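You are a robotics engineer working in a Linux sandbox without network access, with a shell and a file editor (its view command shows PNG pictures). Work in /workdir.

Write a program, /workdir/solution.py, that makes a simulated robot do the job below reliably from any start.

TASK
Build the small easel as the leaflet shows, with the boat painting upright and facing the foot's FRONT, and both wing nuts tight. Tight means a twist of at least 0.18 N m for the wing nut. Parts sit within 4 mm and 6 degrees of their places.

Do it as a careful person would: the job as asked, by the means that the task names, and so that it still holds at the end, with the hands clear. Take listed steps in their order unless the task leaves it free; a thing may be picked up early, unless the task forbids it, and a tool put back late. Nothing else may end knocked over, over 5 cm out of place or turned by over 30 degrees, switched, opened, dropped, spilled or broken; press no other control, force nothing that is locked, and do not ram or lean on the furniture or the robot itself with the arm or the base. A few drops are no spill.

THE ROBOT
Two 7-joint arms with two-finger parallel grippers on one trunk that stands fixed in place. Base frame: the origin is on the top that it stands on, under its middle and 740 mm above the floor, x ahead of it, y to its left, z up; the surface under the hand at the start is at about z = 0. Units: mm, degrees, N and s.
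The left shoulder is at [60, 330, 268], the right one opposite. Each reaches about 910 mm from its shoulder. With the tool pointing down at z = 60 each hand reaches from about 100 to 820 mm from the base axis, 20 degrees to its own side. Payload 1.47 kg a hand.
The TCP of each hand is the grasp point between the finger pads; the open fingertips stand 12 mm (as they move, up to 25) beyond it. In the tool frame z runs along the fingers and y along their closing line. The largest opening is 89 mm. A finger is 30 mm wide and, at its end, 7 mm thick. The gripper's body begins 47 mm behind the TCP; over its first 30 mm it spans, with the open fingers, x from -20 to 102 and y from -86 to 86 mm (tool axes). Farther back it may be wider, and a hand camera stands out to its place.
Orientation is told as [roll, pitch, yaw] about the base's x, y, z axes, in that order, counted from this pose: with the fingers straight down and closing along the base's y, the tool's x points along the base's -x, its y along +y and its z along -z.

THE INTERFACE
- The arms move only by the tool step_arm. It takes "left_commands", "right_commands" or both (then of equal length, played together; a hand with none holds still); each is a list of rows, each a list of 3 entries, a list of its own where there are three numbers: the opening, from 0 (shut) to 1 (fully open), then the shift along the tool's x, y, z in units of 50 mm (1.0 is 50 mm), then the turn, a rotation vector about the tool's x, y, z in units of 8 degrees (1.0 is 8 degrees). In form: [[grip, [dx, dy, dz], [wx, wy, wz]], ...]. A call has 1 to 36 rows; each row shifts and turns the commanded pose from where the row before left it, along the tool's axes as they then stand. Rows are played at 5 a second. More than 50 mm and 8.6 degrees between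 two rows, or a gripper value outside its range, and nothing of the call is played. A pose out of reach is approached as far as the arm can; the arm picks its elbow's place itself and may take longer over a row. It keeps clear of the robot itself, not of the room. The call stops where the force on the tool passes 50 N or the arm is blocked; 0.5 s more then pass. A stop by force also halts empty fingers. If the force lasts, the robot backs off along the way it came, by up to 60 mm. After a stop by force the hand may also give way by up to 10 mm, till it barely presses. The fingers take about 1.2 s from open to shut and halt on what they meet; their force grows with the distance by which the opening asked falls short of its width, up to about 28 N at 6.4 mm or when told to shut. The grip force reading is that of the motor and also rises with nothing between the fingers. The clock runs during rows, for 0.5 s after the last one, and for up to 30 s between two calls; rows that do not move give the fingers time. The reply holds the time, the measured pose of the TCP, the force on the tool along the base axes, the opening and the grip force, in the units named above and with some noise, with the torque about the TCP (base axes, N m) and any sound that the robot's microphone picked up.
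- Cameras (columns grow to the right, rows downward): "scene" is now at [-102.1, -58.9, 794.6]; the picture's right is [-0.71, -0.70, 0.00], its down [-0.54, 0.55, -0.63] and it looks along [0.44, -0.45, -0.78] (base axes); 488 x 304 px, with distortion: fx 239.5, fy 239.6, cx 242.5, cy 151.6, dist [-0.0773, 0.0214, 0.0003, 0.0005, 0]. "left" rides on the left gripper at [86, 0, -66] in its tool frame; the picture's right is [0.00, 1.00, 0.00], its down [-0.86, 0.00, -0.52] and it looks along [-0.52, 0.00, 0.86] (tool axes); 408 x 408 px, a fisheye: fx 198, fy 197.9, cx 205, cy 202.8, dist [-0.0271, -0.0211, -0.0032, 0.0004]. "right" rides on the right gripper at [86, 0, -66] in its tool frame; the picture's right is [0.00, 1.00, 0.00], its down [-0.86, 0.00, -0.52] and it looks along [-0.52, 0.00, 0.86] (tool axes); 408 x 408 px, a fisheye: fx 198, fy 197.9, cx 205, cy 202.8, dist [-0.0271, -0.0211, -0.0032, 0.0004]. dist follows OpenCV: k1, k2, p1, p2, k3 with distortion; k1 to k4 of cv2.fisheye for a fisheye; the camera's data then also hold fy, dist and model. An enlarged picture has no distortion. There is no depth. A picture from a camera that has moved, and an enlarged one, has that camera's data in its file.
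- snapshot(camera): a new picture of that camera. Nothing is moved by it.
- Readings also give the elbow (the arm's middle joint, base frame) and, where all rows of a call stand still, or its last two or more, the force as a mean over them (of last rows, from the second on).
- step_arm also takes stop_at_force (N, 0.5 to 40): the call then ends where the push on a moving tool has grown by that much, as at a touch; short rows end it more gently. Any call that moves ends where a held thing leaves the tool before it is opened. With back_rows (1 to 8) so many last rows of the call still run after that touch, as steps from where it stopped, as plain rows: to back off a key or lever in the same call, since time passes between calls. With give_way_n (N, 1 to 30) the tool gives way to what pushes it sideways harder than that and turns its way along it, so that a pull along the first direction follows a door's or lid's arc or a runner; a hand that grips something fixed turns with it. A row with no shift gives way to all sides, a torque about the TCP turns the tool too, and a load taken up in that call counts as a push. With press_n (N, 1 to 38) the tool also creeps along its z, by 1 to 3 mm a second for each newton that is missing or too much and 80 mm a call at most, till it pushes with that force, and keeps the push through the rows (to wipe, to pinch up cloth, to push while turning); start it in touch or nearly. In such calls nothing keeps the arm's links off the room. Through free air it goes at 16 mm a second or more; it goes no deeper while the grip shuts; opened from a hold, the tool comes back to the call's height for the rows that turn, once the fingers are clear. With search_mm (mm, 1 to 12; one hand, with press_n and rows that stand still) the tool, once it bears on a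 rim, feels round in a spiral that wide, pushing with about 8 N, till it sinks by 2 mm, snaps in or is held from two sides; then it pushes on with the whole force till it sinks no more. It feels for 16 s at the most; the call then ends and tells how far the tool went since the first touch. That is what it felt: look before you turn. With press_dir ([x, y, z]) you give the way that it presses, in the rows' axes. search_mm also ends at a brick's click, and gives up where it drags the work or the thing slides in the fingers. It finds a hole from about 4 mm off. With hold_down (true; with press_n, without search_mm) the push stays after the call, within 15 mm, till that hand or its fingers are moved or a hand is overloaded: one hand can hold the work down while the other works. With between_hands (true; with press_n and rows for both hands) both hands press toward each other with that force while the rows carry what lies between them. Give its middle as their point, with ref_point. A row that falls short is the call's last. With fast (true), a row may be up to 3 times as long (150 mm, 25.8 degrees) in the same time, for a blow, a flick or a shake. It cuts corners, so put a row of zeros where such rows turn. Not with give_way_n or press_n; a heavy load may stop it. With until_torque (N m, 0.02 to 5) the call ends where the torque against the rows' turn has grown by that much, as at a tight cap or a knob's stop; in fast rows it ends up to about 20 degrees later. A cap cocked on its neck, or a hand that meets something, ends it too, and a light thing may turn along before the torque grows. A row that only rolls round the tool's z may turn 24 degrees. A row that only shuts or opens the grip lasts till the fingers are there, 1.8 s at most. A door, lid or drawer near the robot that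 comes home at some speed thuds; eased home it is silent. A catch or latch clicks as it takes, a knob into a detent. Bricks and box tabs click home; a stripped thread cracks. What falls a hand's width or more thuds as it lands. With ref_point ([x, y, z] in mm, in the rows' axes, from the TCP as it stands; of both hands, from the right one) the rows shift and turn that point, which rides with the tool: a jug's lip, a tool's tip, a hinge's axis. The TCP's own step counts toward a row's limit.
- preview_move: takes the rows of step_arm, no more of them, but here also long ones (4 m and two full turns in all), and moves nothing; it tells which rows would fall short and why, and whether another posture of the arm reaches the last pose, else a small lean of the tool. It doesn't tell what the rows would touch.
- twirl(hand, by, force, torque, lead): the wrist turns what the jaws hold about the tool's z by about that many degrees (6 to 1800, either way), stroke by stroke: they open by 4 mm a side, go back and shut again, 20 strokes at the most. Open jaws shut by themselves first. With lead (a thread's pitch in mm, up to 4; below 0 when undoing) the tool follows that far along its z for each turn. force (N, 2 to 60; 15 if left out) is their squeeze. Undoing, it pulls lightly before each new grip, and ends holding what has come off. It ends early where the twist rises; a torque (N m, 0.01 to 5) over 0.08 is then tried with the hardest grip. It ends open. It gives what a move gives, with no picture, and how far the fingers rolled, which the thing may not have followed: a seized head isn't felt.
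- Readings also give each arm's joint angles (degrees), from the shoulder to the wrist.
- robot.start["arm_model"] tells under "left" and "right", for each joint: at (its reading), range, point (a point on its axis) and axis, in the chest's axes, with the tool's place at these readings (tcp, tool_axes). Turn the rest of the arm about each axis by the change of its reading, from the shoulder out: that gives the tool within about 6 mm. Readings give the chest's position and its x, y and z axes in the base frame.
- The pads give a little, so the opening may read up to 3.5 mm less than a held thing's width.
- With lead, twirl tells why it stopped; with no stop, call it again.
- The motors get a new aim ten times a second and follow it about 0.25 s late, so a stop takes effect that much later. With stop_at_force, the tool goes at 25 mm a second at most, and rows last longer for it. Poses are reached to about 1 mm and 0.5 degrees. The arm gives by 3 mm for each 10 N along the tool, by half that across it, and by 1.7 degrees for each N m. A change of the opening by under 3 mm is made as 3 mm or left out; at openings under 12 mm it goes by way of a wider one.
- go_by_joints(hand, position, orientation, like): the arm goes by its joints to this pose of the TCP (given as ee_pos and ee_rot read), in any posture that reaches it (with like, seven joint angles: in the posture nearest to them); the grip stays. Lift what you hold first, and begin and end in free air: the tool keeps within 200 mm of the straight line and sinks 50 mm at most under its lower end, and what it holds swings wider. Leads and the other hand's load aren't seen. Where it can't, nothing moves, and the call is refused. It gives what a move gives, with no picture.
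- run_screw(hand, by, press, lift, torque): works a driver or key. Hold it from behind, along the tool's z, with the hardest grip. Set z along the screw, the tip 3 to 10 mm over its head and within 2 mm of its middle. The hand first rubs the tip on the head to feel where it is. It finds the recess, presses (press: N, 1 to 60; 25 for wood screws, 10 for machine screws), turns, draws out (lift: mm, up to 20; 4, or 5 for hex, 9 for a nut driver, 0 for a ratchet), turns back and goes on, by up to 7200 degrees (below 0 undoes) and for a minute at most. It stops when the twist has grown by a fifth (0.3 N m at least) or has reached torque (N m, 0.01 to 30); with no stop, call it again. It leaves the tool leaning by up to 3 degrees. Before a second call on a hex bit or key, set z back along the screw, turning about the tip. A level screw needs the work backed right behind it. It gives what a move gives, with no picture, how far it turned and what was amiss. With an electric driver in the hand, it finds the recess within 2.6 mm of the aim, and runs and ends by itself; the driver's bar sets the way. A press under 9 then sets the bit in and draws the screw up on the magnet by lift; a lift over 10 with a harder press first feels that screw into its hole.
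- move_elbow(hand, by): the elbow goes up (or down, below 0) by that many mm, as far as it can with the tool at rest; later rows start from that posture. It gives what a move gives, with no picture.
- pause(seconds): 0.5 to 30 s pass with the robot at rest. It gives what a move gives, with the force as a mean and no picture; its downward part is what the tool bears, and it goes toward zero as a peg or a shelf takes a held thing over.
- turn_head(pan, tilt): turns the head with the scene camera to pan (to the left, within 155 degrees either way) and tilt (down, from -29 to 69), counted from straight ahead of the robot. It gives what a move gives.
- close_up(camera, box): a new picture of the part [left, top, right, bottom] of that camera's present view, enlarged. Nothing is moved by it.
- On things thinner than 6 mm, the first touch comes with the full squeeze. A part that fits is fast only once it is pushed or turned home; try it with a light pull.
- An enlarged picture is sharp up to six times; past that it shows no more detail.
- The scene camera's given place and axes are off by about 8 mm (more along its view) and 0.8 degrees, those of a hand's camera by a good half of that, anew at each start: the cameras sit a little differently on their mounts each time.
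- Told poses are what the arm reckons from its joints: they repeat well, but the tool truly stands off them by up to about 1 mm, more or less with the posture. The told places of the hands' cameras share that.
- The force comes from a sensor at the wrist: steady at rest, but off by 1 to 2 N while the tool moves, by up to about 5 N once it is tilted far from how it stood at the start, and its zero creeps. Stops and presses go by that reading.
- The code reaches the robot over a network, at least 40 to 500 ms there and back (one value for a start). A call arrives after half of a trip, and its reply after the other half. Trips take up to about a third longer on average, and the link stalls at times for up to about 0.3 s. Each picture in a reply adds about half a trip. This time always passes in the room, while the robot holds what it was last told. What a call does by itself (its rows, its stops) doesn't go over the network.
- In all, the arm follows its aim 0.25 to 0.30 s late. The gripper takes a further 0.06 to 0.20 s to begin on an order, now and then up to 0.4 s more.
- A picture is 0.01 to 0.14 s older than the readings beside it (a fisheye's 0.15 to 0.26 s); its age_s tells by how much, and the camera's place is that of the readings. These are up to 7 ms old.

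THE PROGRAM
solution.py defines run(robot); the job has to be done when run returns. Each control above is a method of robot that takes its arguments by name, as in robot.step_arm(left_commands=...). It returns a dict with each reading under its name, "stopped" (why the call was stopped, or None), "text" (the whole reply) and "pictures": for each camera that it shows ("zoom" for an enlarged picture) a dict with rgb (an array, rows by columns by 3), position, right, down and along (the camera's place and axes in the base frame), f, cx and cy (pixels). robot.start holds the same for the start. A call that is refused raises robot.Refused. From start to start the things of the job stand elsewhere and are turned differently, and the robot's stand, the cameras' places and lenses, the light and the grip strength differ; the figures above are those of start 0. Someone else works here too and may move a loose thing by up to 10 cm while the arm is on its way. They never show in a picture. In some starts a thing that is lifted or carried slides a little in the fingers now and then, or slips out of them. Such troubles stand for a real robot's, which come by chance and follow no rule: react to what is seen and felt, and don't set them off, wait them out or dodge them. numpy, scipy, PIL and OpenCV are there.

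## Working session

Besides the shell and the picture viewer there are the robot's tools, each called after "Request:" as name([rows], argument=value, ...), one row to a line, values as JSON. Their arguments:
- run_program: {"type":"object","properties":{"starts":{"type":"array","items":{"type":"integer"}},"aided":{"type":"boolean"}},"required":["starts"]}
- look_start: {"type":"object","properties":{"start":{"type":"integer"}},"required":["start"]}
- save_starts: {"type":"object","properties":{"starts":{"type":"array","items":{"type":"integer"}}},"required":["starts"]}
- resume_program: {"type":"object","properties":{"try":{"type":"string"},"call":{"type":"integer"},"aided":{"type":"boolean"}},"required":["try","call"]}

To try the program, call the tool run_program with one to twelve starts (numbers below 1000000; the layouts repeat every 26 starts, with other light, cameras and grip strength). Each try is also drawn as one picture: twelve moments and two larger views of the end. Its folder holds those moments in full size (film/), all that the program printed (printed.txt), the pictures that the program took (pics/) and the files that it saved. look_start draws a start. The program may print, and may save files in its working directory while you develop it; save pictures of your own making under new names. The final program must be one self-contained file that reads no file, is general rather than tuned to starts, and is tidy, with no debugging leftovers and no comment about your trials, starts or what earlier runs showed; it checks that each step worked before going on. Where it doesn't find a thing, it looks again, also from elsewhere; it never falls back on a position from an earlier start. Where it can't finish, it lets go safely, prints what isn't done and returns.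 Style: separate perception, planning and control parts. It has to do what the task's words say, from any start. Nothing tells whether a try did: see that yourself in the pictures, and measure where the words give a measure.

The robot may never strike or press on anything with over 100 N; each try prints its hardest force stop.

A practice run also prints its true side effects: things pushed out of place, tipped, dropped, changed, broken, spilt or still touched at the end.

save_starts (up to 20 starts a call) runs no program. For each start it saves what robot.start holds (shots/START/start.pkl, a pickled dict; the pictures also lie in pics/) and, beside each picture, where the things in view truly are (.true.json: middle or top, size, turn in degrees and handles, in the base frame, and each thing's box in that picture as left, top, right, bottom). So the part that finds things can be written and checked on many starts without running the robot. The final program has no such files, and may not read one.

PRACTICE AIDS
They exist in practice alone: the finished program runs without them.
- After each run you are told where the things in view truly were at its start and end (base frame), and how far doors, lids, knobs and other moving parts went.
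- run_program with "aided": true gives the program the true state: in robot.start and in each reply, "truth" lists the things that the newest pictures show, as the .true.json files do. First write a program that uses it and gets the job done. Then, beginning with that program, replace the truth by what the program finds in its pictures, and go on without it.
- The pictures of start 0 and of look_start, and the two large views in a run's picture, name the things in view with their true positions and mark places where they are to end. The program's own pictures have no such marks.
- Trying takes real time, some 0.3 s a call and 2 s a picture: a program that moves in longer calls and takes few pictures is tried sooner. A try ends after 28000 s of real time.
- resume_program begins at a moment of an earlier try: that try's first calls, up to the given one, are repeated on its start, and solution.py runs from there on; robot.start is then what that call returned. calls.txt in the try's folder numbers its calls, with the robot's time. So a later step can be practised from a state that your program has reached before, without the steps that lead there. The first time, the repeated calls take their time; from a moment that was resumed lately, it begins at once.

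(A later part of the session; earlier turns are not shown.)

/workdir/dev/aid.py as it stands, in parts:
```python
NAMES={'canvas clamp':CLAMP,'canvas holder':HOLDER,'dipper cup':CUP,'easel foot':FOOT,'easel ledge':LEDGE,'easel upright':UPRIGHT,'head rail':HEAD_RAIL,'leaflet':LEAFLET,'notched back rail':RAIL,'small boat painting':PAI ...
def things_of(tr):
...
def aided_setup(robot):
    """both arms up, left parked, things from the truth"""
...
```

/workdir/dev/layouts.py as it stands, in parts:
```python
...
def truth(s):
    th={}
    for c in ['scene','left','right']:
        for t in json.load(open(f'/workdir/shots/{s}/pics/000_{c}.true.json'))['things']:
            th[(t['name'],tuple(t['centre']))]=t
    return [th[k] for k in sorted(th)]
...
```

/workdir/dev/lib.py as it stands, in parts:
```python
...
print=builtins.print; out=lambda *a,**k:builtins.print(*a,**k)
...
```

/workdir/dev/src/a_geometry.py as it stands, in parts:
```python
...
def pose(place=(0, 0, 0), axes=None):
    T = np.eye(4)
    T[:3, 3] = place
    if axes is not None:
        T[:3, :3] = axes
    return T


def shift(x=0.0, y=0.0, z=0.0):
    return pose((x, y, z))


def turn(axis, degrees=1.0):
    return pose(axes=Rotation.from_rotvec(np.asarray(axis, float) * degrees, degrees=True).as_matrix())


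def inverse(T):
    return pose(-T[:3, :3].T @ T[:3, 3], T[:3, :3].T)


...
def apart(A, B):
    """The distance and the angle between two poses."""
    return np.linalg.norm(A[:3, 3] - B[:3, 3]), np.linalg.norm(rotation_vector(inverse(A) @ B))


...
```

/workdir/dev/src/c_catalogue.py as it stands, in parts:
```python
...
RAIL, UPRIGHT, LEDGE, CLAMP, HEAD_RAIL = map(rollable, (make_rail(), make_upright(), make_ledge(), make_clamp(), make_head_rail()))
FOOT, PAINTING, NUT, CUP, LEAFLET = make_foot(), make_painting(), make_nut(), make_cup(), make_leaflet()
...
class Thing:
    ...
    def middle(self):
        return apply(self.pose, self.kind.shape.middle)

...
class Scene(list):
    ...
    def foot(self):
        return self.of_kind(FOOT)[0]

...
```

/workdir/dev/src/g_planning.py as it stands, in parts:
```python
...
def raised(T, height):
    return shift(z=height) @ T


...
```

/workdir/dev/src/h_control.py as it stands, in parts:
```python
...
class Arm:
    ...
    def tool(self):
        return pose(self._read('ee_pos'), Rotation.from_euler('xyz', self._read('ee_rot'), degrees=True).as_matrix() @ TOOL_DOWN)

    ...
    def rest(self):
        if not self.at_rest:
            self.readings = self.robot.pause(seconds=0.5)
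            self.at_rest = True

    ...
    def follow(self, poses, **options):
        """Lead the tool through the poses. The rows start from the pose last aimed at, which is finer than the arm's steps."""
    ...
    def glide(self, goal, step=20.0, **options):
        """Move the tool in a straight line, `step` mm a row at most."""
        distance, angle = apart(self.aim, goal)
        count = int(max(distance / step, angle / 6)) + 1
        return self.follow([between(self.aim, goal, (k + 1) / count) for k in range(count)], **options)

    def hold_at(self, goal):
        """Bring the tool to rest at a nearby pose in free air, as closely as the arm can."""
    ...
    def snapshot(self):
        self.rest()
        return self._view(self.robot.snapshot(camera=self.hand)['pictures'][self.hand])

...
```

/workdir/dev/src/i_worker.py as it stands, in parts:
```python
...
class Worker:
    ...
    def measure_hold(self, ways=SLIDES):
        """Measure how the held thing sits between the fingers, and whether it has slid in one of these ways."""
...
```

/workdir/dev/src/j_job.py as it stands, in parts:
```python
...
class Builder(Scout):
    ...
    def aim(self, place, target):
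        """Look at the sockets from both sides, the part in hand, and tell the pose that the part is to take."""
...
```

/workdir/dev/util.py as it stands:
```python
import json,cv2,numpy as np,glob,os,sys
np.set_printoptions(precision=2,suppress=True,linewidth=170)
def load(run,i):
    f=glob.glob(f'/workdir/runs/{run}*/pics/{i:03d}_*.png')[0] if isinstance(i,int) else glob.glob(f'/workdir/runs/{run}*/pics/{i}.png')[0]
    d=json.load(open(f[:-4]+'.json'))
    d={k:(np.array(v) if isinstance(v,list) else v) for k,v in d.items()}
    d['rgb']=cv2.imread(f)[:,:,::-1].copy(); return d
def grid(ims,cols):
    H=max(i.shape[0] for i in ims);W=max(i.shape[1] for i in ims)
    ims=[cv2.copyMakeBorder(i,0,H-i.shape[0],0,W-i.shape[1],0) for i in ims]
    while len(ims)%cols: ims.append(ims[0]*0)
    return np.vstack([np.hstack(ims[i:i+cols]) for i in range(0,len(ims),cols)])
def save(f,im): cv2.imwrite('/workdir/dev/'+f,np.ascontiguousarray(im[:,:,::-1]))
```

```bash
cd /workdir/dev; sed -n 270,530p src/g_planning.py; cat ts.py tm.py rep.py build.py x3.py x4.py; ls /workdir /workdir/runs | tail -40
```

```text
            return None
        for_good = min(apart(self.scene.foot.pose @ place, target)[0] for place in kind.places) < 5
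        if not for_good:
            way = line(raised(tool, HOVER), tool)
        else:
            above = raised(tool, kind.travel)
            way = np.vstack([line(kind.waiting(target) @ inverse(target) @ tool, above), line(above, tool)])
        room = self.tool_room(way, hand_boxes(width), obstacles[1:]).min()
        posture, strain = self.posture_for(way, obstacles) if room > 0.3 else (None, 0)
        bulk = hand_boxes(width) + kind.shape.boxes.at(inverse(tool) @ target)
        if (posture is None or self.escape(tool, opened, obstacles + kind.shape.boxes.at(target)) is None
                or self.escape(way[0], bulk, obstacles, posture) is None):
            return None
        if kind is NUT and for_good:
            strain += abs(self.chain.roll(posture) + 90) / 15
        return posture, strain + max(0, 4 - room) / 4

    def wariness(self, tool):
        """A cost for tool poses that have led to trouble before."""
        return sum(cost for T, cost in self.shunned if max(apart(tool, T)) < 6)

    def headroom(self, thing):
        """How far the thing can be lifted straight up."""
        rises = np.arange(0, LIFT + 10, 5)
        room = thing.kind.shape.boxes.at([raised(thing.pose, rise) for rise in rises]).gaps(self.things([thing])[1:])
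        room = room.reshape(len(rises), -1).min(1)
        blocked = room < min(room[0], 0) - 1
        return rises[blocked.argmax()] - 10 if blocked.any() else LIFT

    def picks(self, thing, grasps, obstacles):
        """The grasps by which the thing can be taken, the better ones first, each with what `picking` tells."""
        for grasp in sorted(grasps, key=lambda grasp: grasp.cost):
            tool = thing.pose @ grasp.tool
            pick = self._once(self.picking, tool, obstacles, grasp.width)
            if pick:
                yield grasp, pick[0], pick[1], pick[2] + self.wariness(tool)

    def placings(self, kind, grasp, targets, obstacles):
        """The targets at which a thing can be let go from this grasp, each with what `placing` tells."""
        for target in targets:
            tool = letting_go(kind, grasp, target)
            place = self._once(self.placing, tool, obstacles, grasp.width, kind, target)
            if place:
                yield target, place[0], place[1] + self.wariness(tool)

    def transfer(self, thing, targets, grasps):
        """The best way to bring the thing to one of the target poses, or None."""
        obstacles, headroom = self.obstacles([thing]), self.headroom(thing)
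        best = None
        for grasp, opening, hover, taking in self.picks(thing, grasps, obstacles) if headroom > 0 else ():
            if best and grasp.cost >= best.cost - 0.3:
                break
            if not best or grasp.cost + taking < best.cost:
                for target, entry, leaving in self.placings(thing.kind, grasp, targets, obstacles):
                    cost = grasp.cost + taking + leaving + np.abs(hover - entry).max() / 300
                    if not best or cost < best.cost:
                        best = Transfer(thing, target, grasp, opening, hover, entry, cost)
        return best and replace(best, cost=best.cost + self.AWKWARD * (headroom < LIFT))

    def targets(self, kind):
        turns = [turn(Z, angle) for angle in range(0, 360, 20)] if kind is NUT else kind.twins
        return [self.scene.foot.pose @ place @ T for place in self.scene.free_places(kind) for T in turns]

    def fitting(self, thing):
        """The best way to build the thing in from where it lies, or None."""
        return self.transfer(thing, self.targets(thing.kind), thing.kind.grasps)

    def passable(self, transfer):
        """Whether there is a way for the arm between the transfer's ends, with the thing in hand."""
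        thing, grasp = transfer.thing, transfer.grasp
        bulk = hand_boxes(grasp.width) + thing.kind.shape.boxes.at(inverse(grasp.tool))
        return self.way(transfer.hover, transfer.entry, bulk, self.obstacles([thing])) is not None

    def next_fitting(self, kind):
        """The best way to build in any loose part of this kind, or None."""
        for _ in range(6):
            best = min(filter(None, map(self.fitting, self.scene.loose(kind))), key=lambda transfer: transfer.cost, default=None)
            if best is None or self.passable(best):
                return best
            self.shunned.append((best.target @ best.grasp.tool, 3))
        return None

    def rehearse(self):
        """Go through the remaining steps in thought; returns an outlook for each part, in their order."""
        outlooks = {}
        scene = self.scene.copy()
        for kind in itertools.takewhile(lambda kind: scene.loose(kind), scene.steps_left()):
            planner = self.among(scene)
            transfer = planner.next_fitting(kind)
            double = transfer.thing if transfer else min(scene.loose(kind), key=lambda thing: np.linalg.norm(thing.middle - self.chain.shoulder))
            outlooks[self.scene[scene.index(double)]] = Outlook(planner, double, transfer.cost if transfer else np.inf)
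            place = nearest_place(scene, kind, transfer.target if transfer else double.pose)
            built = Thing(kind, scene.foot.pose @ place, 0.5, place)
            scene = Scene(built if thing is double else replace(thing) for thing in scene)
        return outlooks

    def free_spots(self, thing, reserved, rest):
        """Poses in which the thing would lie clear of the others and of the finished easel, the handiest first."""
        kind, shoulder = thing.kind, self.chain.shoulder
        grid = np.array(list(itertools.product(np.arange(100, 800, 25.0), np.arange(-900, 400, 25.0))))
        reach = np.linalg.norm(grid - shoulder[:2], axis=1)
        lying = np.array([kind.resting(0, 0, yaw, rest) for yaw in range(0, 360 // kind.likeness(rest), 20)])
        spots = np.array([shift(*place) @ lying for place in grid[(reach > 240) & (reach < 700)]]).reshape(-1, 4, 4)
        bounds = np.c_[kind.shape.corners.min(0), kind.shape.corners.max(0)]
        corners = box_corners(bounds) @ spots[:, :3, :3].transpose(0, 2, 1) + spots[:, None, :3, 3]
        spots = spots[self.beyond(corners).max(1) < 0]
        easel = sum((part.shape.boxes.at(self.scene.foot.pose @ part.places, 15) for part in (LEDGE, UPRIGHT)), self.trunk)
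        room = Boxes.of([bounds]).at(spots).gaps(self.obstacles([thing])[1:] + easel + reserved, 50)
        middles = spots[:, :3, :3] @ kind.shape.middle + spots[:, :3, 3]
        effort = (np.linalg.norm(middles - thing.middle, axis=1) / 4 - 3 * room
                  + np.abs(np.linalg.norm(middles - shoulder, axis=1) - 540) / 3)
        order = np.argsort(effort)
        spots = spots[order[room[order] > 12]]
        return [*spots[:12], *spots[12::max(len(spots) // 60, 1)]]

    def carrying(self, thing, outlook, cost, reserved=Boxes.of([])):
        """A way to carry the thing to where building it in costs less than `cost`, or None.

        A cup or a wing nut that lies upside down can only be turned onto its side at first.
        """
        kind, later = thing.kind, outlook.planner
        grasps = [pick[0] for pick in itertools.islice(self.picks(thing, kind.grasps + kind.carries, self.obstacles([thing])), 30)]
        targets, obstacles = later.targets(kind), later.obstacles([outlook.double])
        if not any(grasp.cost + effort < cost for grasp in kind.grasps for _, _, effort in later.placings(kind, grasp, targets, obstacles)):
            return None
        overturned = kind in (NUT, CUP) and thing.pose[2, 2] < -0.4
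        best, least = None, np.inf
        for spot in self.free_spots(thing, reserved, int(overturned)) if grasps else ():
            onward = 0 if overturned else outlook.cost_from(spot)
            transfer = self.transfer(thing, [spot @ twin for twin in kind.twins], grasps) if onward < min(cost, least) else None
            if transfer and onward + transfer.cost / 2 < least and self.passable(transfer):
                best, least = transfer, onward + transfer.cost / 2 - 0.7
                if least < 2.3:
                    break
        return best

    def laying_down(self, thing, grasp):
        """The posture over a free spot for the thing in hand, and its pose there; or None."""
        spots = [spot @ twin for spot in self.free_spots(thing, Boxes.of([]), 0) for twin in thing.kind.twins]
        ways = itertools.islice(self.placings(thing.kind, grasp, spots, self.obstacles([thing])), 10)
        return next(((entry, target) for target, entry, _ in sorted(ways, key=lambda way: way[2])), None)

    def beside_left_hand(self):
        """A planner that keeps clear of the left hand in all its rolls."""
        planner = self.among(self.scene)
        planner.fog, planner.shunned = hand_boxes(70).at(CLUTCHES), self.shunned
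        return planner

    def handing_over(self, thing):
        """How to bring a long part that lies the wrong way up to where the left hand can take its end; or None."""
        poses = [clutch @ inverse(end.tool) for clutch in CLUTCHES for end in thing.kind.ends]
        targets = [T for T in poses if T[2, :3] @ thing.pose[2, :3] > 0.7]
        return self.beside_left_hand().transfer(thing, targets, thing.kind.rolled) if targets else None

    def taking_back(self, thing, tool):
        """The grasp on a part in the left hand that is nearest to this pose of the tool, or None."""
        planner = self.beside_left_hand()
        picks = planner.picks(thing, thing.kind.grasps + thing.kind.carries, planner.obstacles([thing]))
        grasps = [pick[0] for pick in picks]
        return min(grasps, key=lambda grasp: grasp.cost + apart(tool, thing.pose @ grasp.tool)[1] / 12, default=None)

    def pulls(self, thing, lengths, bends):
        """The ways to pull the thing over the table toward the robot, straight or in a bow of so many degrees a mm."""
        group = self.scene.with_riders(thing)
        obstacles = self.obstacles(group)
        parts = self.things([other for other in self.scene if other in group or other.kind not in LEAFLET_STEPS])[1:]
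        inward = unit((self.chain.shoulder - thing.middle) * [1, 1, 0])
        for grasp, opening, hover, effort in itertools.islice(self.picks(thing, thing.kind.pulls, self.obstacles([thing])), 8):
            tool = thing.pose @ grasp.tool
            bulk = sum((other.kind.shape.boxes.at(inverse(tool) @ other.pose) for other in group), hand_boxes(opening))
            room = min(self.tool_room(tool, bulk, obstacles[1:])[0] - 0.5, 8)
            ahead = inward if grasp.closes else unit(-tool[:3, 2] * [1, 1, 0])
            slants, share = ((0, 35, -35, 65, -65), 1) if grasp.closes else ((0, 14, -14), 0.45)
            for slant, curl in itertools.product(slants, share * np.array(bends)):
                for length in lengths:
                    step = apply(turn(Z, slant + curl * length / 2), ahead) * length
                    moved = pose(thing.middle + step) @ turn(Z, curl * length) @ pose(-thing.middle)
                    way = line(tool, moved @ tool, 15)
                    if unit(step) @ inward < 0.3 or self.tool_room(way, bulk, obstacles[1:]).min() < room:
                        break
                    crowding = thing.kind.shape.boxes.at(moved @ thing.pose).gaps(parts).min() < self.FINGER_ROOM
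                    if not crowding and self.can_follow(way, hover, obstacles) is not None:
                        cost = grasp.cost + effort + length / 60 + 0.7 * bool(slant) + 0.7 * bool(curl)
                        yield Transfer(thing, moved @ thing.pose, grasp, opening, hover, None, cost)

    def pulling(self, thing, outlook):
        """The best pull after which a far part can be built in, or at least be lifted; or None."""
        obstacles = self.obstacles([thing])
        best, least = None, outlook.cost - 3
        for pull in sorted(self.pulls(thing, range(30, 220, 30), (0, 0.4, -0.4)), key=lambda pull: pull.cost):
            if pull.cost / 2 > least - 0.5:
                break
            picks = self.picks(replace(thing, pose=pull.target), thing.kind.grasps + thing.kind.carries, obstacles)
            lifting = min((grasp.cost + effort for grasp, _, _, effort in itertools.islice(picks, 4)), default=np.inf)
            cost = min(outlook.cost_from(pull.target), self.AWKWARD + lifting) + pull.cost / 2
            if cost < least:
                best, least = pull, cost
        return best

    def pulling_easel(self, outlook):
        """A short pull on the easel's foot that brings a part's place within reach, or None."""
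        pulls = list(self.pulls(self.scene.foot, [42], (0, 0.3, -0.3, 0.58, -0.58)))
        costs = [outlook.cost_from(pull.target, outlook.planner.scene.foot) + pull.cost / 4 for pull in pulls]
        return pulls[np.argmin(costs)] if min(costs, default=np.inf) < outlook.cost else None

    def room_needed(self, thing, outlooks):
        """The room that has to be free for the fingers round a part or, if it lies far off, for pulling it nearer."""
        alone = Scene(other for other in self.scene if other is thing or other not in outlooks)
        pull = self.among(alone).pulling(thing, outlooks[thing])
        if pull is None:
            return thing.kind.shape.boxes.at(thing.pose, self.FINGER_ROOM)
        moving = hand_boxes(pull.opening).at(pull.grasp.tool) + thing.kind.shape.boxes
        return moving.at(line(thing.pose, pull.target, 20), 10) + thing.kind.shape.boxes.at(pull.target, self.FINGER_ROOM)

    def detour(self, thing, outlooks):
        """The next move that helps a part which could hardly be built in from where it lies, or None."""
        outlook = outlooks[thing]
        transfer = self.handing_over(thing) or self.carrying(thing, outlook, outlook.cost - 3) or self.pulling(thing, outlook)
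        if transfer or outlook.planner.pulling(outlook.double, outlook) or (outlook.cost < np.inf and not thing.kind.pulls):
            return transfer
        room = self.room_needed(thing, outlooks)
        in_the_way = [other for other in outlooks if other is not thing and other.kind.shape.boxes.at(other.pose).gaps(room).min() < 0]
        return next(filter(None, (self.carrying(other, outlooks[other], 2 * self.AWKWARD, room) for other in in_the_way)), None)

    def preparation(self):
        """The next move that has to come before the next step, for its sake or a later one's; or None."""
        outlooks = self.rehearse()
        hindered = (thing for thing, outlook in outlooks.items() if outlook.cost > self.AWKWARD)
        transfer = next(filter(None, (self.detour(thing, outlooks) for thing in hindered)), None)
        first = next(iter(outlooks.values()), None)
        return transfer or (self.pulling_easel(first) if first and first.cost == np.inf else None)

    def regripping(self, nut):
        """How to take hold again of a nut on its stud, with the wrist free to turn it on; or None."""
        picks = self.picks(nut, NUT.grasps, self.obstacles([nut, *self.scene.built(UPRIGHT)]))
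        transfers = [Transfer(nut, nut.pose, grasp, opening, hover, None, abs(self.chain.roll(hover) + 10))
                     for grasp, opening, hover, _ in picks]
        return min(transfers, key=lambda transfer: transfer.cost, default=None)

    def stations(self, target, distance, slants, bulk, bearings=range(0, 360, 30)):
        """Postures from which the hand's camera has the target in plain sight, the easiest first.

        A slant is the angle between the line of sight and the vertical; above 0 the tool leans further than the camera.
        """
        obstacles = self.obstacles()
        eyes = np.array([pose(target) @ turn(Z, way) @ pose(axes=TOOL_DOWN) @ turn(Y, 31 - slant)
                         @ pose(axes=CAMERA[:3, :3]) @ shift(z=-distance) for slant in slants for way in bearings])
        tools = eyes @ inverse(CAMERA)
        near = target + unit(eyes[:, :3, 3] - target) * 75
        good = (self.tool_room(tools, bulk, obstacles) > self.ROOM) & (capsules(eyes[:, :3, 3], near, 4).gaps(self.things()) > 0)
        if not good.any():
            return np.zeros((0, 7))
        q, reached = self.chain.postures(tools[good])
        q = q[reached]
        if len(q):
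            q = q[self.allowed(q) & (self.arm_room(q, obstacles) > 5)]
        return q[np.argsort(self.strain(q), kind='stable')]
# offline first survey, replayed from the pictures of earlier tries
from lib import *
from multiprocessing import Pool
import io,contextlib,re,glob as _g
class R: pass
def stored(run):
    fs=sorted(_g.glob(f'/workdir/runs/{run}/pics/*.png'),key=lambda f:int(os.path.basename(f).split('_')[0]))
    names=[os.path.basename(f)[:-4] for f in fs if not os.path.basename(f).startswith('000')]
    groups=[]
    for n in names:
        if n.endswith('zoom'):
            if len(groups[-1])==2: break
            groups[-1].append(n)
        else: groups.append([n])
    out=[]; gains=white_balance(cv2.imread(f'/workdir/runs/{run}/pics/000_right.png')[:,:,::-1])
    for g in groups:
        ps=[load(run,n) for n in g]; ps=[dict(p,rgb=np.uint8(np.clip(p['rgb']*gains+.5,0,255))) for p in ps]; told=pose(ps[0]['position'],np.c_[ps[0]['right'],ps[0]['down'],ps[0]['along']])
        out.append([View(p,None,[(hand_shape(89),told@inverse(CAMERA))]) for p in ps])
    return out
class Fake(Scout):
    def __init__(s,run):
        r=R(); s.layout=int(run.split('start')[1])%26; r.start=start(s.layout); Scout.__init__(s,r); s.arm.jaws=lambda o:None; s.arm.glide=lambda *a,**k:None
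        s.groups=stored(run); s.n=0; s.true_mount=ck(run)[2]['mount']
    def visit(s,target,distance,slants,**k):
        def miss(v): C=v.camera; return np.linalg.norm(C[:3,3]+C[:3,2]*(C[2,3]-target[2])/-C[2,2]-target)
        best=min(s.groups,key=lambda g:miss(g[0])+200*((len(g)==2)!=(distance==460)))
        s.cur=best if miss(best[0])<(55 if distance==460 else 100) else None
        if distance==460:
            s.n+=1
            if s.cur is None: print('false look',target.round())
        elif distance!=500: print('visit',distance)
        return s.cur is not None
    def pictures(s,*a,**k): return list(s.cur)
    def calibrate(s): s.arm.mount=s.true_mount; s.calibrated=True
def job(run):
    b=Fake(run); t0=time.time(); o=io.StringIO(); true=things_of(truth(b.layout))
    with contextlib.redirect_stdout(o):
        try: b.survey()
        except Setback as e: print(e)
    out=f"{run} n{b.n} missing {[k.name for k in b.scene.missing()]} "
    for t in b.scene:
        k=t.kind; M=pose(k.shape.middle)
        if k is LEAFLET: continue
        e=min((apart(t.pose@M,u.pose@tw@M) for u in true if u.kind is k for tw in k.twins),key=sum)
        if e[0]>4 or (e[1]>3 and k not in(CUP,NUT)) : out+=' %s %.1f/%.1f'%(k.name[:5],*e)
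    return out+' %ds '%(time.time()-t0)+o.getvalue().replace('\n',';')
if __name__=='__main__':
    cv2.setNumThreads(1)
    runs=[os.path.basename(d) for a in sys.argv[1:] for d in sorted(_g.glob(f'/workdir/runs/{a}*'))]
    with Pool(2) as p:
        for o in p.imap(job,runs): print(o,flush=True)
# candidates in a later survey: RUN:FIRSTCALL:LASTCALL:KIND
from lib import *
import ts,glob as _g
def later(run,c0,c1):
    calls={}
    fs=sorted(_g.glob(f'/workdir/runs/{run}/pics/*_right.png'),key=lambda f:int(os.path.basename(f).split('_')[0]))
    return fs
for a in sys.argv[1:]:
    run,call,kind=a.split(':'); call=int(call); kind=globals()[kind]
    C=[l.split() for l in open(f'/workdir/runs/{run}/calls.txt')]
    scene,pl,c=ck(run,call); scene[:]=[t for i,t in enumerate(scene) if i!=c['held']]
    fs=sorted((f for f in _g.glob(f'/workdir/runs/{run}/pics/*.png') if not os.path.basename(f).startswith('000')),key=lambda f:int(os.path.basename(f).split('_')[0]))
    print(len(fs),[os.path.basename(f) for f in fs[:3]],sum(x[-1] in('snapshot','close_up') for x in C),C[0])
import sys,glob,re
# rep.py RUN [pattern]: the telling lines of each try's log
pat=sys.argv[2] if len(sys.argv)>2 else 'SETBACK|doubtful|recognise|REFUSED|resync|touch|Not done|The easel'
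for d in sorted(glob.glob(f'/workdir/runs/{sys.argv[1]}*'),key=lambda d:int(d.split('start')[1])):
    try: L=open(d+'/log.txt').read().splitlines()
    except FileNotFoundError: continue
    s=int(d.split('start')[1]); print('==',d.split('/')[-1],'layout',s%26)
    for l in L:
        if re.search(pat,l): print('  ',l[:170])
import sys,glob,re
# build.py [extra files...]: dev build;  build.py final: without DEV lines
final=sys.argv[1:]==['final']
s=''.join(open(f).read() for f in sorted(glob.glob('/workdir/dev/src/*.py')))
if final: s=''.join(l for l in s.splitlines(True) if not l.rstrip().endswith('# DEV'))
else:
    s+=open('/workdir/dev/aid.py').read()
    if '@' in sys.argv:
        import pickle,base64
        i=sys.argv.index('@'); run,call=sys.argv[i+1],int(sys.argv[i+2]); del sys.argv[i:]
        f=open(glob.glob(f'/workdir/runs/{run}*/ck.pkl')[0],'rb'); best=None
        while f.peek(1):
            c,d=pickle.load(f)
            if c<=call: best=(c,d)
        print('checkpoint',best[0]); s+='RESUME=%r\n'%base64.b64encode(pickle.dumps((call,best[1]))).decode()
    for f in sys.argv[1:]: s+='\n'+open('/workdir/dev/'+f).read()
open('/workdir/solution.py','w').write(s); compile(s,'s','exec'); print(len(s.splitlines()),'lines')
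ATTEMPTS=10
DROP+=[('back rail',150,25),('upright',150,0),('canvas clamp',150,35),('head rail',150,0),('dipper cup',150,30),('dipper cup',150,0)]
def run(robot):
    b=aided_setup(robot); b.tight=b.scene.built(NUT); b.overviews=[1]
    for _ in range(4):
        try: b.work(); break
        except Setback as e: print(f'Setback: {e}'); note('SETBACK',e,b.arm.readings['stopped'])
    print('Not done',b.undone())
047_start141
048_start141
049_start141
050_start141
051_start141
052_start142
052_start143
052_start144
052_start145
052_start146
052_start147
052_start148
052_start156
053_start0
054_start0
055_start0
055_start1
056_start0
056_start1
057_start0
058_start149
058_start150
058_start151
058_start152
058_start153
058_start154
058_start155
058_start157
059_start151
059_start158
059_start159
059_start160
059_start162
059_start163
059_start164
059_start165
059_start166
059_start167
059_start168
059_start169
```

```bash
cd /workdir/dev; time python ts.py 059 058 2>&1 | cut -c1-260
```

```text
059_start151 n15 missing []  41s    recognise [('dipper cup', 0, 0.61)] -> none;
059_start158 n14 missing []  41s 
059_start159 n14 missing []  44s 
059_start160 n14 missing []  44s 
059_start162 n14 missing []  46s 
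059_start163 n15 missing []  uprig 14.8/0.3 back  8.7/0.3 holde 5.2/0.4 paint 13.6/0.5 46s    recognise [('dipper cup', 0, 0.67)] -> none;
059_start164 n15 missing ['holder', 'painting']  head  5.4/0.1 canva 6.1/0.4 back  4.3/0.0 uprig 6.2/0.2 uprig 4.4/0.6 ledge 5.7/0.5 foot 6.8/0.2 dippe 5.5/3.0 dippe 5.8/8.6 42s false look [ 342. -256.    0.];   recognise [('holder', 0, 0.3)] -> none;visit 480
059_start165 n14 missing []  43s 
059_start166 n14 missing []  43s 
059_start167 n14 missing []  44s 
059_start168 n14 missing []  44s 
059_start169 n15 missing []  45s    recognise [('dipper cup', 0, 0.7)] -> none;
058_start149 n14 missing []  40s 
058_start150 n14 missing []  42s 
058_start151 n16 missing []  41s    recognise [('dipper cup', 0, 0.6)] -> none;false look [ 606. -820.    0.];   recognise [('dipper cup', 0, 0.6)] -> none;
058_start152 n14 missing []  40s 
058_start153 n18 missing ['back rail']  47s false look [390. -46.   0.];   recognise [('back rail', 0, 0.8)] -> none;   recognise [('back rail', 0, 0.61), ('back rail', 0, 0.6), ('back rail', 0, 0.6)] -> none;false look [ 501. -910.    0.];   recognise [('back
058_start154 n14 missing []  40s 
058_start155 n14 missing []  41s 
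058_start157 n14 missing []  40s 
real	7m20.345s
user	14m22.392s
sys	0m7.037s
```

```bash
cd /workdir/dev; cat lib.py | head -80; python - <<'E'
from lib import *
for s in (164,153):
    print(s,[(t.kind.name,t.middle.round().tolist()) for t in things_of(truth(s%26))])
E
grep -n -m8 -E "recognise|SETBACK|doubt" ../runs/058_start153/log.txt | cut -c1-200
```

```text
import glob as _g
for _f in sorted(_g.glob('/workdir/dev/src/*.py')): exec(compile(open(_f).read(),_f,'exec'))
exec(open('/workdir/dev/aid.py').read())
print=builtins.print; out=lambda *a,**k:builtins.print(*a,**k)
from util import *
import pickle,time
from layouts import truth
def dump(run,n):
    d=pickle.load(open(_g.glob(f'/workdir/runs/{run}*/n{n:03d}_*.pkl')[0],'rb')); d['kind']=KINDS[d['kind']]
    d['views']=[View(p,m,[(hand_shape(round(d['opening'])),T)]) for p,m,T in d['views']]; return d
def start(s): return pickle.load(open(f'/workdir/shots/{s}/start.pkl','rb'))
def worst(pl,tools,bulk,without):
    b=bulk.at(tools); out=[]
    for t in pl.scene:
        if t in without: continue
        g=b.gaps(t.kind.shape.boxes.at(t.pose,t.doubt)); out.append((round(g.min(),1),t.kind.name,int(g.argmin()%len(bulk.radii))))
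    for o,n in((pl.trunk,'trunk'),(TABLE,'table')): g=b.gaps(o); out.append((round(g.min(),1),n,int(g.argmin()%len(bulk.radii))))
    return [(float(a),b,c) for a,b,c in sorted(out)[:2]]
def planner(scene,s=0):
    ch=Chain(start(s),'right'); pl=Planner(ch,trunk_boxes(ch,Chain(start(s),'left')),scene); pl.extend_ground(); return pl
def setup(s):
    scene=Scene(things_of(truth(s)))
    for t in scene: t.doubt=5 if t.kind is LEAFLET else 1
    return scene,planner(scene,s)
def whypick(pl,th,grasps,n=8):
    ob=pl.obstacles([th]); k=0
    for g in sorted(grasps,key=lambda g:g.cost):
        tool=th.pose@g.tool
        if tool[2,2]>-.4: continue
        p=pl.picking(tool,ob,g.width); Q,ok=pl.chain.postures(tool)
        print('  pick %.1f'%g.cost,g.tool[:3,3].round(),'lean %.0f'%np.degrees(np.arcsin(tool[2,0])),p and round(p[2],1),worst(pl,line(raised(tool,55),tool),hand_boxes(g.width+6),[th]),Q[0,0].round(),ok[0,0],pl.arm_room(Q[0,:1],ob).round())
        k+=1
        if k>=n: break
def upto(s,n):
    scene,pl=setup(s); foot=scene.foot
    for kind in LEAFLET_STEPS[:n]:
        th=max(scene.loose(kind),key=lambda t:t.pose[2,2]); th.place=scene.free_places(kind)[0]; th.pose=foot.pose@th.place
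    return scene,pl
def topview(scene,extra=(),k=.45,title=''):
    im=np.full((int(950*k),int(1300*k),3),255,np.uint8); P=lambda p:np.c_[(330-p[:,1])*k,(900-p[:,0])*k].astype(np.int32)
    for r in(300,500,700): cv2.circle(im,tuple(P(np.array([[60,-330]]))[0].tolist()),int(r*k),(220,220,220))
    for t in scene:
        for s in t.kind.shape.solids: cv2.polylines(im,[cv2.convexHull(P(apply(t.pose,s)))],True,(0,0,0),1,cv2.LINE_AA)
    for b,c in extra:
        for F,h in zip(b.frames,b.halves): cv2.polylines(im,[cv2.convexHull(P(apply(F,box_corners(np.c_[-h,h]))))],True,c,1,cv2.LINE_AA)
    cv2.putText(im,title,(5,20),0,.6,(0,0,0)); return im
def ck(run,call=1e9):
    f=open(_g.glob(f'/workdir/runs/{run}*/ck.pkl')[0],'rb'); best=None
    while f.peek(1):
        c,d=pickle.load(f)
        if c<=call: best=d
    scene=Scene(Thing(KINDS[k],T,dd,None if p is None else KINDS[k].places[p]) for k,T,dd,p in best['things'])
    return scene,planner(scene),best
def surveys(): return sorted(_g.glob('/workdir/runs/04[12]_*/survey.pkl'),key=lambda f:int(f.split('start')[1].split('/')[0])%26)
def survey(f,calibrated=False):
    d=pickle.load(open(f,'rb')); m=d['mount'] if calibrated else None
    V=lambda l:[View(p,m,[(hand_shape(89),T)]) for p,T in l]
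    d['start']=int(f.split('start')[1].split('/')[0])
    d['inner']=V(d['inner'][-4:]); d['outer']=V(d['outer']); d['close']=[(KINDS[k],T,V(l)) for k,T,l in d['close']]
    d['things']=[Thing(KINDS[k],T) for k,T in d['things']]
    return d
def kept(run,call=None):
    fs=sorted(_g.glob(f'/workdir/runs/{run}*/k*_inspect.pkl')); f=fs[-1] if call is None else [f for f in fs if int(os.path.basename(f)[1:5])<=call][-1]
    d=pickle.load(open(f,'rb')); scene,pl,c=ck(run,d['call'])
    return scene,[View(p,m,[(hand_shape(round(d['opening'])),T)]) for p,m,T in d['views']]
164 [('canvas clamp', [481.0, -163.0, 11.0]), ('holder', [341.0, -256.0, 14.0]), ('dipper cup', [129.0, -133.0, 16.0]), ('dipper cup', [254.0, -152.0, 16.0]), ('foot', [575.0, -326.0, 22.0]), ('ledge', [829.0, -564.0, 10.0]), ('upright', [717.0, -394.0, 7.0]), ('upright', [731.0, -464.0, 7.0]), ('head rail', [388.0, -91.0, 6.0]), ('leaflet', [382.0, -531.0, 107.0]), ('back rail', [183.0, -9.0, 13.0]), ('painting', [341.0, -256.0, 68.0]), ('wing nut', [287.0, 8.0, 10.0]), ('wing nut', [364.0, -23.0, 11.0])]
153 [('canvas clamp', [603.0, -101.0, 11.0]), ('holder', [323.0, -241.0, 14.0]), ('dipper cup', [185.0, -124.0, 16.0]), ('dipper cup', [346.0, 123.0, 16.0]), ('foot', [562.0, -285.0, 22.0]), ('ledge', [813.0, -501.0, 10.0]), ('upright', [629.0, -439.0, 7.0]), ('upright', [746.0, -421.0, 7.0]), ('head rail', [170.0, 49.0, 6.0]), ('leaflet', [362.0, -532.0, 107.0]), ('back rail', [388.0, -52.0, 13.0]), ('painting', [323.0, -241.0, 68.0]), ('wing nut', [307.0, 12.0, 10.0]), ('wing nut', [403.0, 89.0, 10.0])]
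3:[155] SETBACK the arm has no way to fit the back rail None [ 673.7 -346.7  273.5] 88.8
4:doubtful back rail 0.55
17:[191] SETBACK the arm has no way to fit the back rail None [ 761.6 -360.7  188.4] 88.8
18:doubtful back rail 0.58
218:[825] SETBACK the arm was stopped on its way: stopped (right hand): the held thing left the tool; the commanded pose is now the measured one stopped (right hand): the held thing left the tool; the
```

```bash
cd /workdir/dev; cat aid.py; for s in 163 158 159 165; do echo == $s; awk '/plan back rail/{f=1} f{print} /confirm/{if(f) exit}' ../runs/059_start$s/log.txt | grep -v '^    \[' | cut -c1-200 | head -40; done
```

```text
NAMES={'canvas clamp':CLAMP,'canvas holder':HOLDER,'dipper cup':CUP,'easel foot':FOOT,'easel ledge':LEDGE,'easel upright':UPRIGHT,'head rail':HEAD_RAIL,'leaflet':LEAFLET,'notched back rail':RAIL,'small boat painting':PAINTING,'wing nut':NUT}
def things_of(tr):
    out=[]
    for t in tr:
        k=NAMES.get(t['name'])
        if k is None: continue
        x,y,z=t['centre']
        if k is LEAFLET: out.append(Thing(k,shift(x,y)@turn(Z,t['yaw']),5)); continue
        T=k.resting(x,y,t['yaw']+90*(k is UPRIGHT),1 if (k is NUT and t['tilt']>45) else 0)
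        if k is PAINTING: T=raised(T,8)
        out.append(Thing(k,T,1.5))
    return out
np.set_printoptions(precision=2,suppress=True,linewidth=170)
_n=[0]
import builtins
def out(*a,**k):
    k.pop('flush',None)
    with open('log.txt','a') as f: builtins.print(*a,file=f,**k)
def print(*a,**k):
    out(*a,**k)
    if str(a[0] if a else '').startswith(('Setback','Not done','The easel')): builtins.print(f'[{_calls[0]}]',*a,**k)
def draw(view,items,k=1.5,others=()):
    im=cv2.resize(view.rgb,None,fx=k,fy=k,interpolation=cv2.INTER_CUBIC)
    for sh,T in items:
        sc=EdgeScan(view,sh,T,T,2,others)
        if sc.count:
            for p,o in zip(sc.pixels,sc.outline): cv2.circle(im,tuple(np.round((p*k+(k-1)/2)*8).astype(int)),7,(0,255,0) if o else (0,128,255),-1,cv2.LINE_AA,3)
    return im
KINDS=[FOOT,RAIL,UPRIGHT,LEDGE,PAINTING,CLAMP,HEAD_RAIL,NUT,CUP,HOLDER,LEAFLET]
DUMP=True; RESUME=None; _B=[None]; _calls=[0]
class Spy:
    def __init__(s,r): s._r=r; s.start=r.start; s.Refused=r.Refused
    def __getattr__(s,k):
        f=getattr(s._r,k)
        def g(**a):
            try: return f(**a)
            finally: _calls[0]+=1
        return g
def checkpoint():
    import pickle
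    b=_B[0]
    if b is None: return
    d=dict(things=[(KINDS.index(t.kind),t.pose,t.doubt,None if t.place is None else [i for i,P in enumerate(t.kind.places) if P is t.place][0]) for t in b.scene],
      mount=b.arm.mount,grip=b.arm.grip,held=None if b.held is None else b.scene.index(b.held),hold=None if b.hold is None else vars(b.hold),
      extra={k:v for k,v in vars(b).items() if isinstance(v,(np.ndarray,float,int))},table=b.planner.ground,gains=b.arm.gains,lens={k:v for k,v in b.arm.lens.picture.items() if k!='rgb'})
    with open('ck.pkl','ab') as f: pickle.dump((_calls[0],d),f)
def restore(robot,d):
    robot.start['pictures']={'right':dict(d['lens'],rgb=np.zeros((408,408,3),np.uint8)),'left':dict(d['lens'],rgb=np.zeros((408,408,3),np.uint8))}
    b=Builder(robot); _B[0]=b
    b.scene+=[Thing(KINDS[k],T,dd,None if p is None else KINDS[k].places[p]) for k,T,dd,p in d['things']]
    b.arm.gains=d.get('gains',np.ones(3)); b.arm.mount,b.arm.grip=d['mount'],d['grip']; vars(b).update(d['extra'])
    if d['table'] is not None: b.planner.ground=d['table']
    if d['held'] is not None: b.held,b.hold=b.scene[d['held']],Grasp(**d['hold'])
    return b
def note(tag,*a):
    checkpoint(); out(f'[{_calls[0]}]',end=' ')
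    if len(a)>1 and isinstance(a[1],Fit):
        th,fit,views=a[:3]; P=a[3] if len(a)>3 else pose(th.middle); sh=a[4] if len(a)>4 else th.kind.shape
        _n[0]+=1
        out(f'{tag}#{_n[0]}',th.kind.name,'sup %.2f n %d'%(fit.support,fit.points),pose_twist(inverse(P)@fit.pose@inverse(th.pose)@P),flush=True)
        if tag in('hold','SLID') and DUMP:
            for t in _B[0].arm.readings.get('truth',[]):
                if NAMES.get(t['name']) is th.kind and np.linalg.norm(t['centre']-th.middle)<20: print('    truth-fit',(t['centre']-apply(fit.pose,th.kind.shape.middle))@P[:3,:3])
        if DUMP:
            import pickle; pickle.dump(dict(kind=KINDS.index(th.kind),guess=th.pose,fit=fit.pose,pivot=P,views=[(v.picture,v.mount,v.blockers[0][1] if v.blockers else None) for v in views],opening=_B[0].arm.opening),open(f'n{_n[0]:03d}_{tag}.pkl','wb'))
        ims=[draw(v,[(sh,fit.pose)]) for v in views[:4]]
        if ims: cv2.imwrite(f'n{_n[0]:03d}_{tag}.jpg',np.hstack(ims)[:,:,::-1])
    else: out(tag,*[round(float(x),2) if isinstance(x,(float,np.floating)) else x for x in a],flush=True)
def aided_setup(robot):
    """both arms up, left parked, things from the truth"""
    robot=Spy(robot)
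    if RESUME:
        import pickle,base64; _calls[0],d=pickle.loads(base64.b64decode(RESUME)); return restore(robot,d)
    b=_B[0]=Builder(robot); L=Arm(robot,'left'); tr={}
    def add(r):
        for t in r.get('truth',[]): tr[(t['name'],round(t['centre'][0]/10),round(t['centre'][1]/10))]=t
    add(robot.start)
    L.glide(raised(L.tool,50)); L.swing(PARKED)
    b.arm.readings=L.readings; b.arm.glide(raised(b.arm.tool,50))
    b.arm.swing(b.arm.chain.postures(pose((400,-250,380),TOOL_DOWN)@turn(Z,180))[0][0,0])
    add(robot.snapshot(camera='right')); add(robot.snapshot(camera='scene')); add(robot.snapshot(camera='left'))
    b.scene+=things_of(tr.values()); b.planner.extend_ground(); print(len(b.scene),'things')
    return b
def keep(tag,views,more=None):
    import pickle; checkpoint()
    pickle.dump(dict(more=more,truth=_B[0].arm.readings.get('truth'),call=_calls[0],views=[(v.picture,v.mount,v.blockers[0][1] if v.blockers else None) for v in views],opening=_B[0].arm.opening),open(f'k{_calls[0]:04d}_{tag}.pkl','wb'))

DROP=[]; _rng=[None]
def drop_test(b,tr):
    """emulate a slip: DROP holds (kind name, farthest way, tilt)"""
    hit=[d for d in DROP if d[0]==tr.thing.kind.name]
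    if not hit: return
    DROP.remove(hit[0]); _,far,tilt=hit[0]; arm=b.arm
    if _rng[0] is None: _rng[0]=np.random.default_rng(int(arm.lens.rgb.sum()))
    r=_rng[0]
    dep,postures,arr=b.planner.way(arm.posture,tr.entry,b.bulk,b.planner.obstacles([b.held]),True)
    q=[arm.chain.solve(dep,arm.posture)[0][0],*postures]
    tools=np.vstack([line(arm.aim,dep,3)]+[arm.chain.forward(np.linspace(a,c,60))[0] for a,c in zip(q,q[1:])])
    s=np.r_[0,np.cumsum([max(apart(a,c)[0],2.5*apart(a,c)[1]) for a,c in zip(tools,tools[1:])])]
    at=r.uniform(far/4,far); pick=lambda a,c:[tools[min(np.searchsorted(s,x),len(s)-1)] for x in np.arange(a,c,14)]
    if arm.follow(pick(0,at)): raise Setback('harness blocked')
    lean=turn(X,r.choice([-1,1])*tilt)
    if tilt: arm.glide(raised(arm.aim,20)@lean)
    note('DROP',tr.thing.kind.name,apply(arm.tool@inverse(b.hold.tool),tr.thing.kind.shape.middle).round())
    arm.grip=min(1,(arm.opening+14)/WIDEST)
    arm.follow([raised(T,20*bool(tilt))@lean for T in pick(at,at+55)]); arm.rest(); arm.jaws(0)
    r=arm.robot.snapshot(camera='right')
    print('   truth',[(t['centre'],t['yaw'],t['tilt']) for t in r.get('truth',[]) if NAMES.get(t['name']) is tr.thing.kind])
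    b.check_hold()
== 163
[230] plan back rail 0.0 0.19 38 [ 44.  12.   0. 128.  -0.  40.  -8.] [  4.  10.   0. 131.   0.  39.  48.]
[236] sight#10 back rail sup 0.99 n 202 [ 0.52 -0.27 -0.2   0.01 -0.01 -0.15]
[242] sight#11 back rail sup 1.00 n 100 [-0.03 -0.05 -0.05 -0.02  0.02  0.09]
[244] closed 15.9 [ 0.1 -0.3 -0.4] [ 0.22  0.05 -0.28 -0.   -0.09 -0.11]
[256] socket#12 foot sup 0.99 n 480 [ 0.07 -0.1   0.47  0.09  0.01  0.04]
[258] hold#13 back rail sup 0.94 n 51 [-0.55 -0.4   0.07 -0.04  0.01 -0.  ]
[262] down [-0.21  0.42 11.73 -0.04  0.19 -0.05] [-0.1 -0.5 -0.9] [ 0.03  0.07 -0.04] True
[265] hold#14 back rail sup 1.00 n 55 [ 0.15  0.22 -0.01  0.02 -0.01  0.08]
[269] down [-0.55 -0.14 11.04 -0.02 -0.1   0.48] [ 0.3 -0.3 -0.5] [ 0.07  0.04 -0.02] True
[272] SLID#15 back rail sup 0.92 n 48 [ 0.83 -0.24 -1.8  -0.03  0.77  0.12]
[276] down [-0.09  0.86 10.13  0.06 -0.07 -0.35] [ 0.3 -0.3 -0.5] [0.04 0.05 0.  ] True
[279] SLID#16 back rail sup 0.92 n 55 [ 0.04 -0.4  -0.78 -0.05  1.87  0.07]
[283] down [-0.51 -0.46  9.72  0.01 -0.14  0.08] [ 0.6 -0.1 -0.8] [0.02 0.08 0.  ] True
[286] hold#17 back rail sup 0.88 n 57 [ 0.97  0.39 -0.29  0.04  0.12  0.12]
[290] down [ 0.49  0.3   9.22  0.05 -0.26  0.46] [-0.1 -0.3  0.3] [ 0.01  0.02 -0.01] True
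[293] hold#18 back rail sup 0.90 n 58 [ 0.22  0.08 -0.27  0.01  0.2   0.23]
[297] down [-0.95  0.88  9.69 -0.25  0.03 -0.25] [ 0.4 -0.1 -0.2] [0.03 0.05 0.  ] True
[300] hold#19 back rail sup 0.98 n 60 [-0.18 -0.36 -0.25 -0.04  0.2   0.11]
[304] down [ 0.07 -0.96  9.64  0.21 -0.06  0.11] [ 0.1 -0.5  0.5] [ 0.02  0.03 -0.02] True
[307] hold#20 back rail sup 0.91 n 56 [ 0.13 -0.19 -0.23 -0.03  0.18  0.1 ]
[311] down [ 0.02  1.2   9.78  0.18 -0.04  0.  ] [ 0.2 -0.3  0.3] [0.07 0.1  0.01] True
[314] SLID#21 back rail sup 0.91 n 58 [-0.   -0.09 -0.49 -0.02  1.27 -0.13]
[318] down [-0.87 -0.13 10.39 -0.03 -0.11 -0.36] [ 0.7 -0.5 -0.2] [ 0.06  0.06 -0.01] True
[321] hold#22 back rail sup 0.88 n 57 [ 0.57 -0.03 -0.09 -0.01  0.09  0.16]
[325] down [ 0.52 -0.33  9.98 -0.04 -0.3  -0.02] [ 0.3 -0.3  0.3] [0.03 0.07 0.01] True
[328] hold#23 back rail sup 0.85 n 56 [-0.03 -0.01 -0.17 -0.    0.18  0.11]
[332] down [-0.56  1.08 10.85  0.05  0.22  0.37] [ 0.1 -0.3 -0.8] [ 0.03  0.03 -0.01] True
[335] hold#24 back rail sup 0.90 n 59 [ 0.16 -0.05 -0.17 -0.01  0.16  0.09]
[339] down [-0.41 -0.85 10.42  0.04  0.06 -0.23] [0.6 0.  0.2] [0.02 0.05 0.01] True
[342] hold#25 back rail sup 0.87 n 58 [-0.03 -0.05 -0.21 -0.01  0.13  0.15]
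Setback: the back rail does not go down into its place.
[342] SETBACK the back rail does not go down into its place None [ 510.5 -299.5   42.1] 15.9
[349] put [ 0.09  0.05  6.53 -0.17  0.11 -0.  ] [ 0.2  0.3 -0.5]
doubtful foot 0.91
       back rail sup 0.85 merit 0.543 low -0.7 [392.  -7.  12.] [-0.  0.  1.]
       back rail sup 0.85 merit 0.542 low -0.7 [392.  -7.  12.] [-0.  0.  1.]
       back rail sup 0.86 merit 0.543 low -0.7 [392.  -7.  12.] [-0.  0.  1.]
       back rail sup 0.85 merit 0.544 low -0.7 [392.  -7.  12.] [-0.  0.  1.]
[384] fallen back rail 0.91 3 (array([392.,  -7.,  13.]), array([-0.,  0.,  1.]))
[384] plan back rail 0.0 1.09 38 [ 44.  11.   0. 129.  -0.  40. -10.] [  4.   9.   0. 132.   0.  39.  47.]
== 158
[134] plan back rail 0.0 0.17 38 [ 48.  30.   0. 101.   0.  49.  94.] [ 10.  -3.   0. 147.   0.  35.  44.]
[140] sight#1 back rail sup 1.00 n 204 [ 0.77 -0.22 -0.09  0.    0.   -0.05]
[146] sight#2 back rail sup 1.00 n 102 [-0.14  0.14 -0.16  0.01  0.01 -0.06]
[148] closed 16.0 [ 0.1 -0.5  0.5] [ 0.22  0.48  0.1  -0.12  0.02 -0.27]
[161] socket#3 foot sup 1.00 n 444 [-0.25  0.18  0.21 -0.04  0.08  0.05]
[163] SLID#4 back rail sup 0.98 n 52 [-0.46 -0.18 -0.11 -0.03 -2.15  0.02]
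[168] down [-0.27 -0.36 11.9  -0.07 -0.25 -0.18] [-0.1 -0.2 -0.1] [0.02 0.   0.  ] True
[171] SLID#5 back rail sup 0.92 n 57 [ 0.09  0.13  0.49  0.02 -0.56 -0.04]
[175] down [-0.57 -0.65 11.92 -0.19 -0.21  0.36] [ 0.2 -0.4  1.2] [0.08 0.14 0.01] True
[178] hold#6 back rail sup 0.95 n 57 [-0.04  0.1   0.07  0.01 -0.02 -0.05]
[182] down [-0.57 -1.35 11.06 -0.2  -0.03 -0.09] [-0.1 -0.3  0.5] [ 0.07  0.02 -0.01] True
[185] hold#7 back rail sup 0.97 n 58 [ 0.05 -0.05  0.06 -0.   -0.02 -0.07]
[189] down [ 0.27  0.51 -0.9  -0.19 -0.05 -0.02] [-0.1 -0.4  0.5] [0.05 0.05 0.01] True
[190] hold#8 back rail sup 0.95 n 57 [ 0.17 -0.08 -0.   -0.01 -0.02 -0.05]
[195] sight#9 back rail sup 0.98 n 199 [-0.25 -0.53  0.03  0.01  0.01  0.05]
[195] confirm True 0.58 0.05
== 159
[105] plan back rail 0.0 0.15 38 [ 32.   4.   0. 139.   0.  37.  -5.] [-13.  16.   0. 122.   0.  42.  14.]
[113] sight#1 back rail sup 0.99 n 201 [ 1.25 -1.37 -0.01 -0.01  0.01 -0.18]
[119] sight#2 back rail sup 1.00 n 102 [ 0.31 -0.23 -0.09 -0.01  0.02 -0.02]
[121] closed 15.9 [ 0.1 -0.2  0. ] [-0.19 -0.19 -0.2   0.08 -0.16 -0.08]
[133] socket#3 foot sup 0.99 n 452 [ 0.28 -0.65  0.56  0.03  0.07 -0.01]
[135] SLID#4 back rail sup 0.96 n 50 [ 0.65 -0.22 -0.6  -0.04 -2.09  0.17]
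[140] down [-0.19 -0.28  0.26 -0.03  0.19 -0.06] [-0.2 -0.1  0.4] [ 0.01 -0.02 -0.02] True
[141] SLID#5 back rail sup 1.00 n 51 [-0.77 -0.25  1.8  -0.03  0.84  0.02]
[146] sight#6 back rail sup 0.97 n 198 [-1.25  0.76  0.04  0.    0.01  0.13]
[146] confirm True 1.46 0.13
== 165
[109] plan back rail 0.0 2.13 25 [ 43.  16.   0. 122.  -0.  42.  -1.] [  5.  21.   0. 116.  -0.  43.  27.]
[115] sight#1 back rail sup 0.98 n 200 [-1.58  1.17 -0.08 -0.    0.    0.  ]
[121] sight#2 back rail sup 0.98 n 100 [-0.22  0.28  0.   -0.02  0.02 -0.  ]
[123] closed 16.0 [-0.3  0.1 -0.3] [ 0.15  0.58 -0.28 -0.3  -0.07 -0.  ]
[135] socket#3 foot sup 1.00 n 450 [-0.21  0.15 -0.05  0.16  0.11  0.07]
[137] hold#4 back rail sup 0.98 n 51 [ 0.89 -0.27  0.19 -0.03 -0.18  0.06]
[141] down [ 0.47  0.73  0.47 -0.03  0.08 -0.1 ] [-0.2  0.  -0.6] [0.01 0.04 0.  ] True
[142] SLID#5 back rail sup 0.95 n 57 [-0.16  0.25  0.82  0.03 -0.11  0.09]
[147] sight#6 back rail sup 0.96 n 196 [-0.44  0.65 -0.03  0.    0.01 -0.26]
[147] confirm True 0.79 0.26
```

```bash
cd /workdir/dev; cat > x10.py <<'E'
def rub(b,reach,force,n):
    arm=b.arm
    sways=np.interp(np.arange(1,n+1)/n,[0,.25,.75,1],[0,reach,-reach,0])
    st=arm.follow([arm.aim@shift(y=s) for s in sways],press_n=force,press_dir=(-arm.aim[2,:3]).tolist())
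    arm.rest(); arm.aim=raised(arm.aim,arm.tool[2,3]-arm.aim[2,3]); return st
def foot_truth(b):
    r=b.arm.robot.snapshot(camera='right')
    return [(t['centre'],t['yaw'],t['tilt']) for t in r.get('truth',[]) if NAMES.get(t['name']) in (FOOT,RAIL)]
def run(robot):
    b=aided_setup(robot); arm=b.arm; place=RAIL.places[0]
    t0=min((b.scene.foot.pose@place@T for T in RAIL.twins),key=lambda T:apart(T,arm.tool@inverse(b.hold.tool))[1]); tw=inverse(b.scene.foot.pose@place)@t0
    for dy,yaw,force in [(1.2,0,4),(-1.2,0,4),(0,.7,4),(0,-.7,4),(1,.6,4),(-1,.6,4),(1,-.6,4),(-1,-.6,4),(1.2,0,2.5),(0,.7,2.5),(-1,.6,2.5),(1,-.6,2.5),(0,1.2,4),(0,-1.2,4)]:
        target=b.aim(place,b.scene.foot.pose@place@tw); b.measure_hold()
        before=foot_truth(b)
        seat=target@shift(y=dy)@turn(Z,yaw)@b.hold.tool
        arm.hold_at(raised(seat,32)); arm.glide(raised(seat,-4),step=5,stop_at_force=6); arm.rest()
        left=arm.tool[2,3]-seat[2,3]; mid=foot_truth(b); res=[]
        for _ in range(3):
            if arm.tool[2,3]-seat[2,3]<4: break
            st=rub(b,2.5,force,28); res.append((round(arm.tool[2,3]-seat[2,3],1),st and st[:60],arm.force.tolist()))
        builtins.print(dy,yaw,force,'left %.1f'%left,res,'\n   ',before,'\n   ',mid,'\n   ',foot_truth(b))
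        arm.glide(raised(arm.aim,50),step=8)
E
python build.py x10.py @ 059_start163 258
```

```text
checkpoint 258
2805 lines
```

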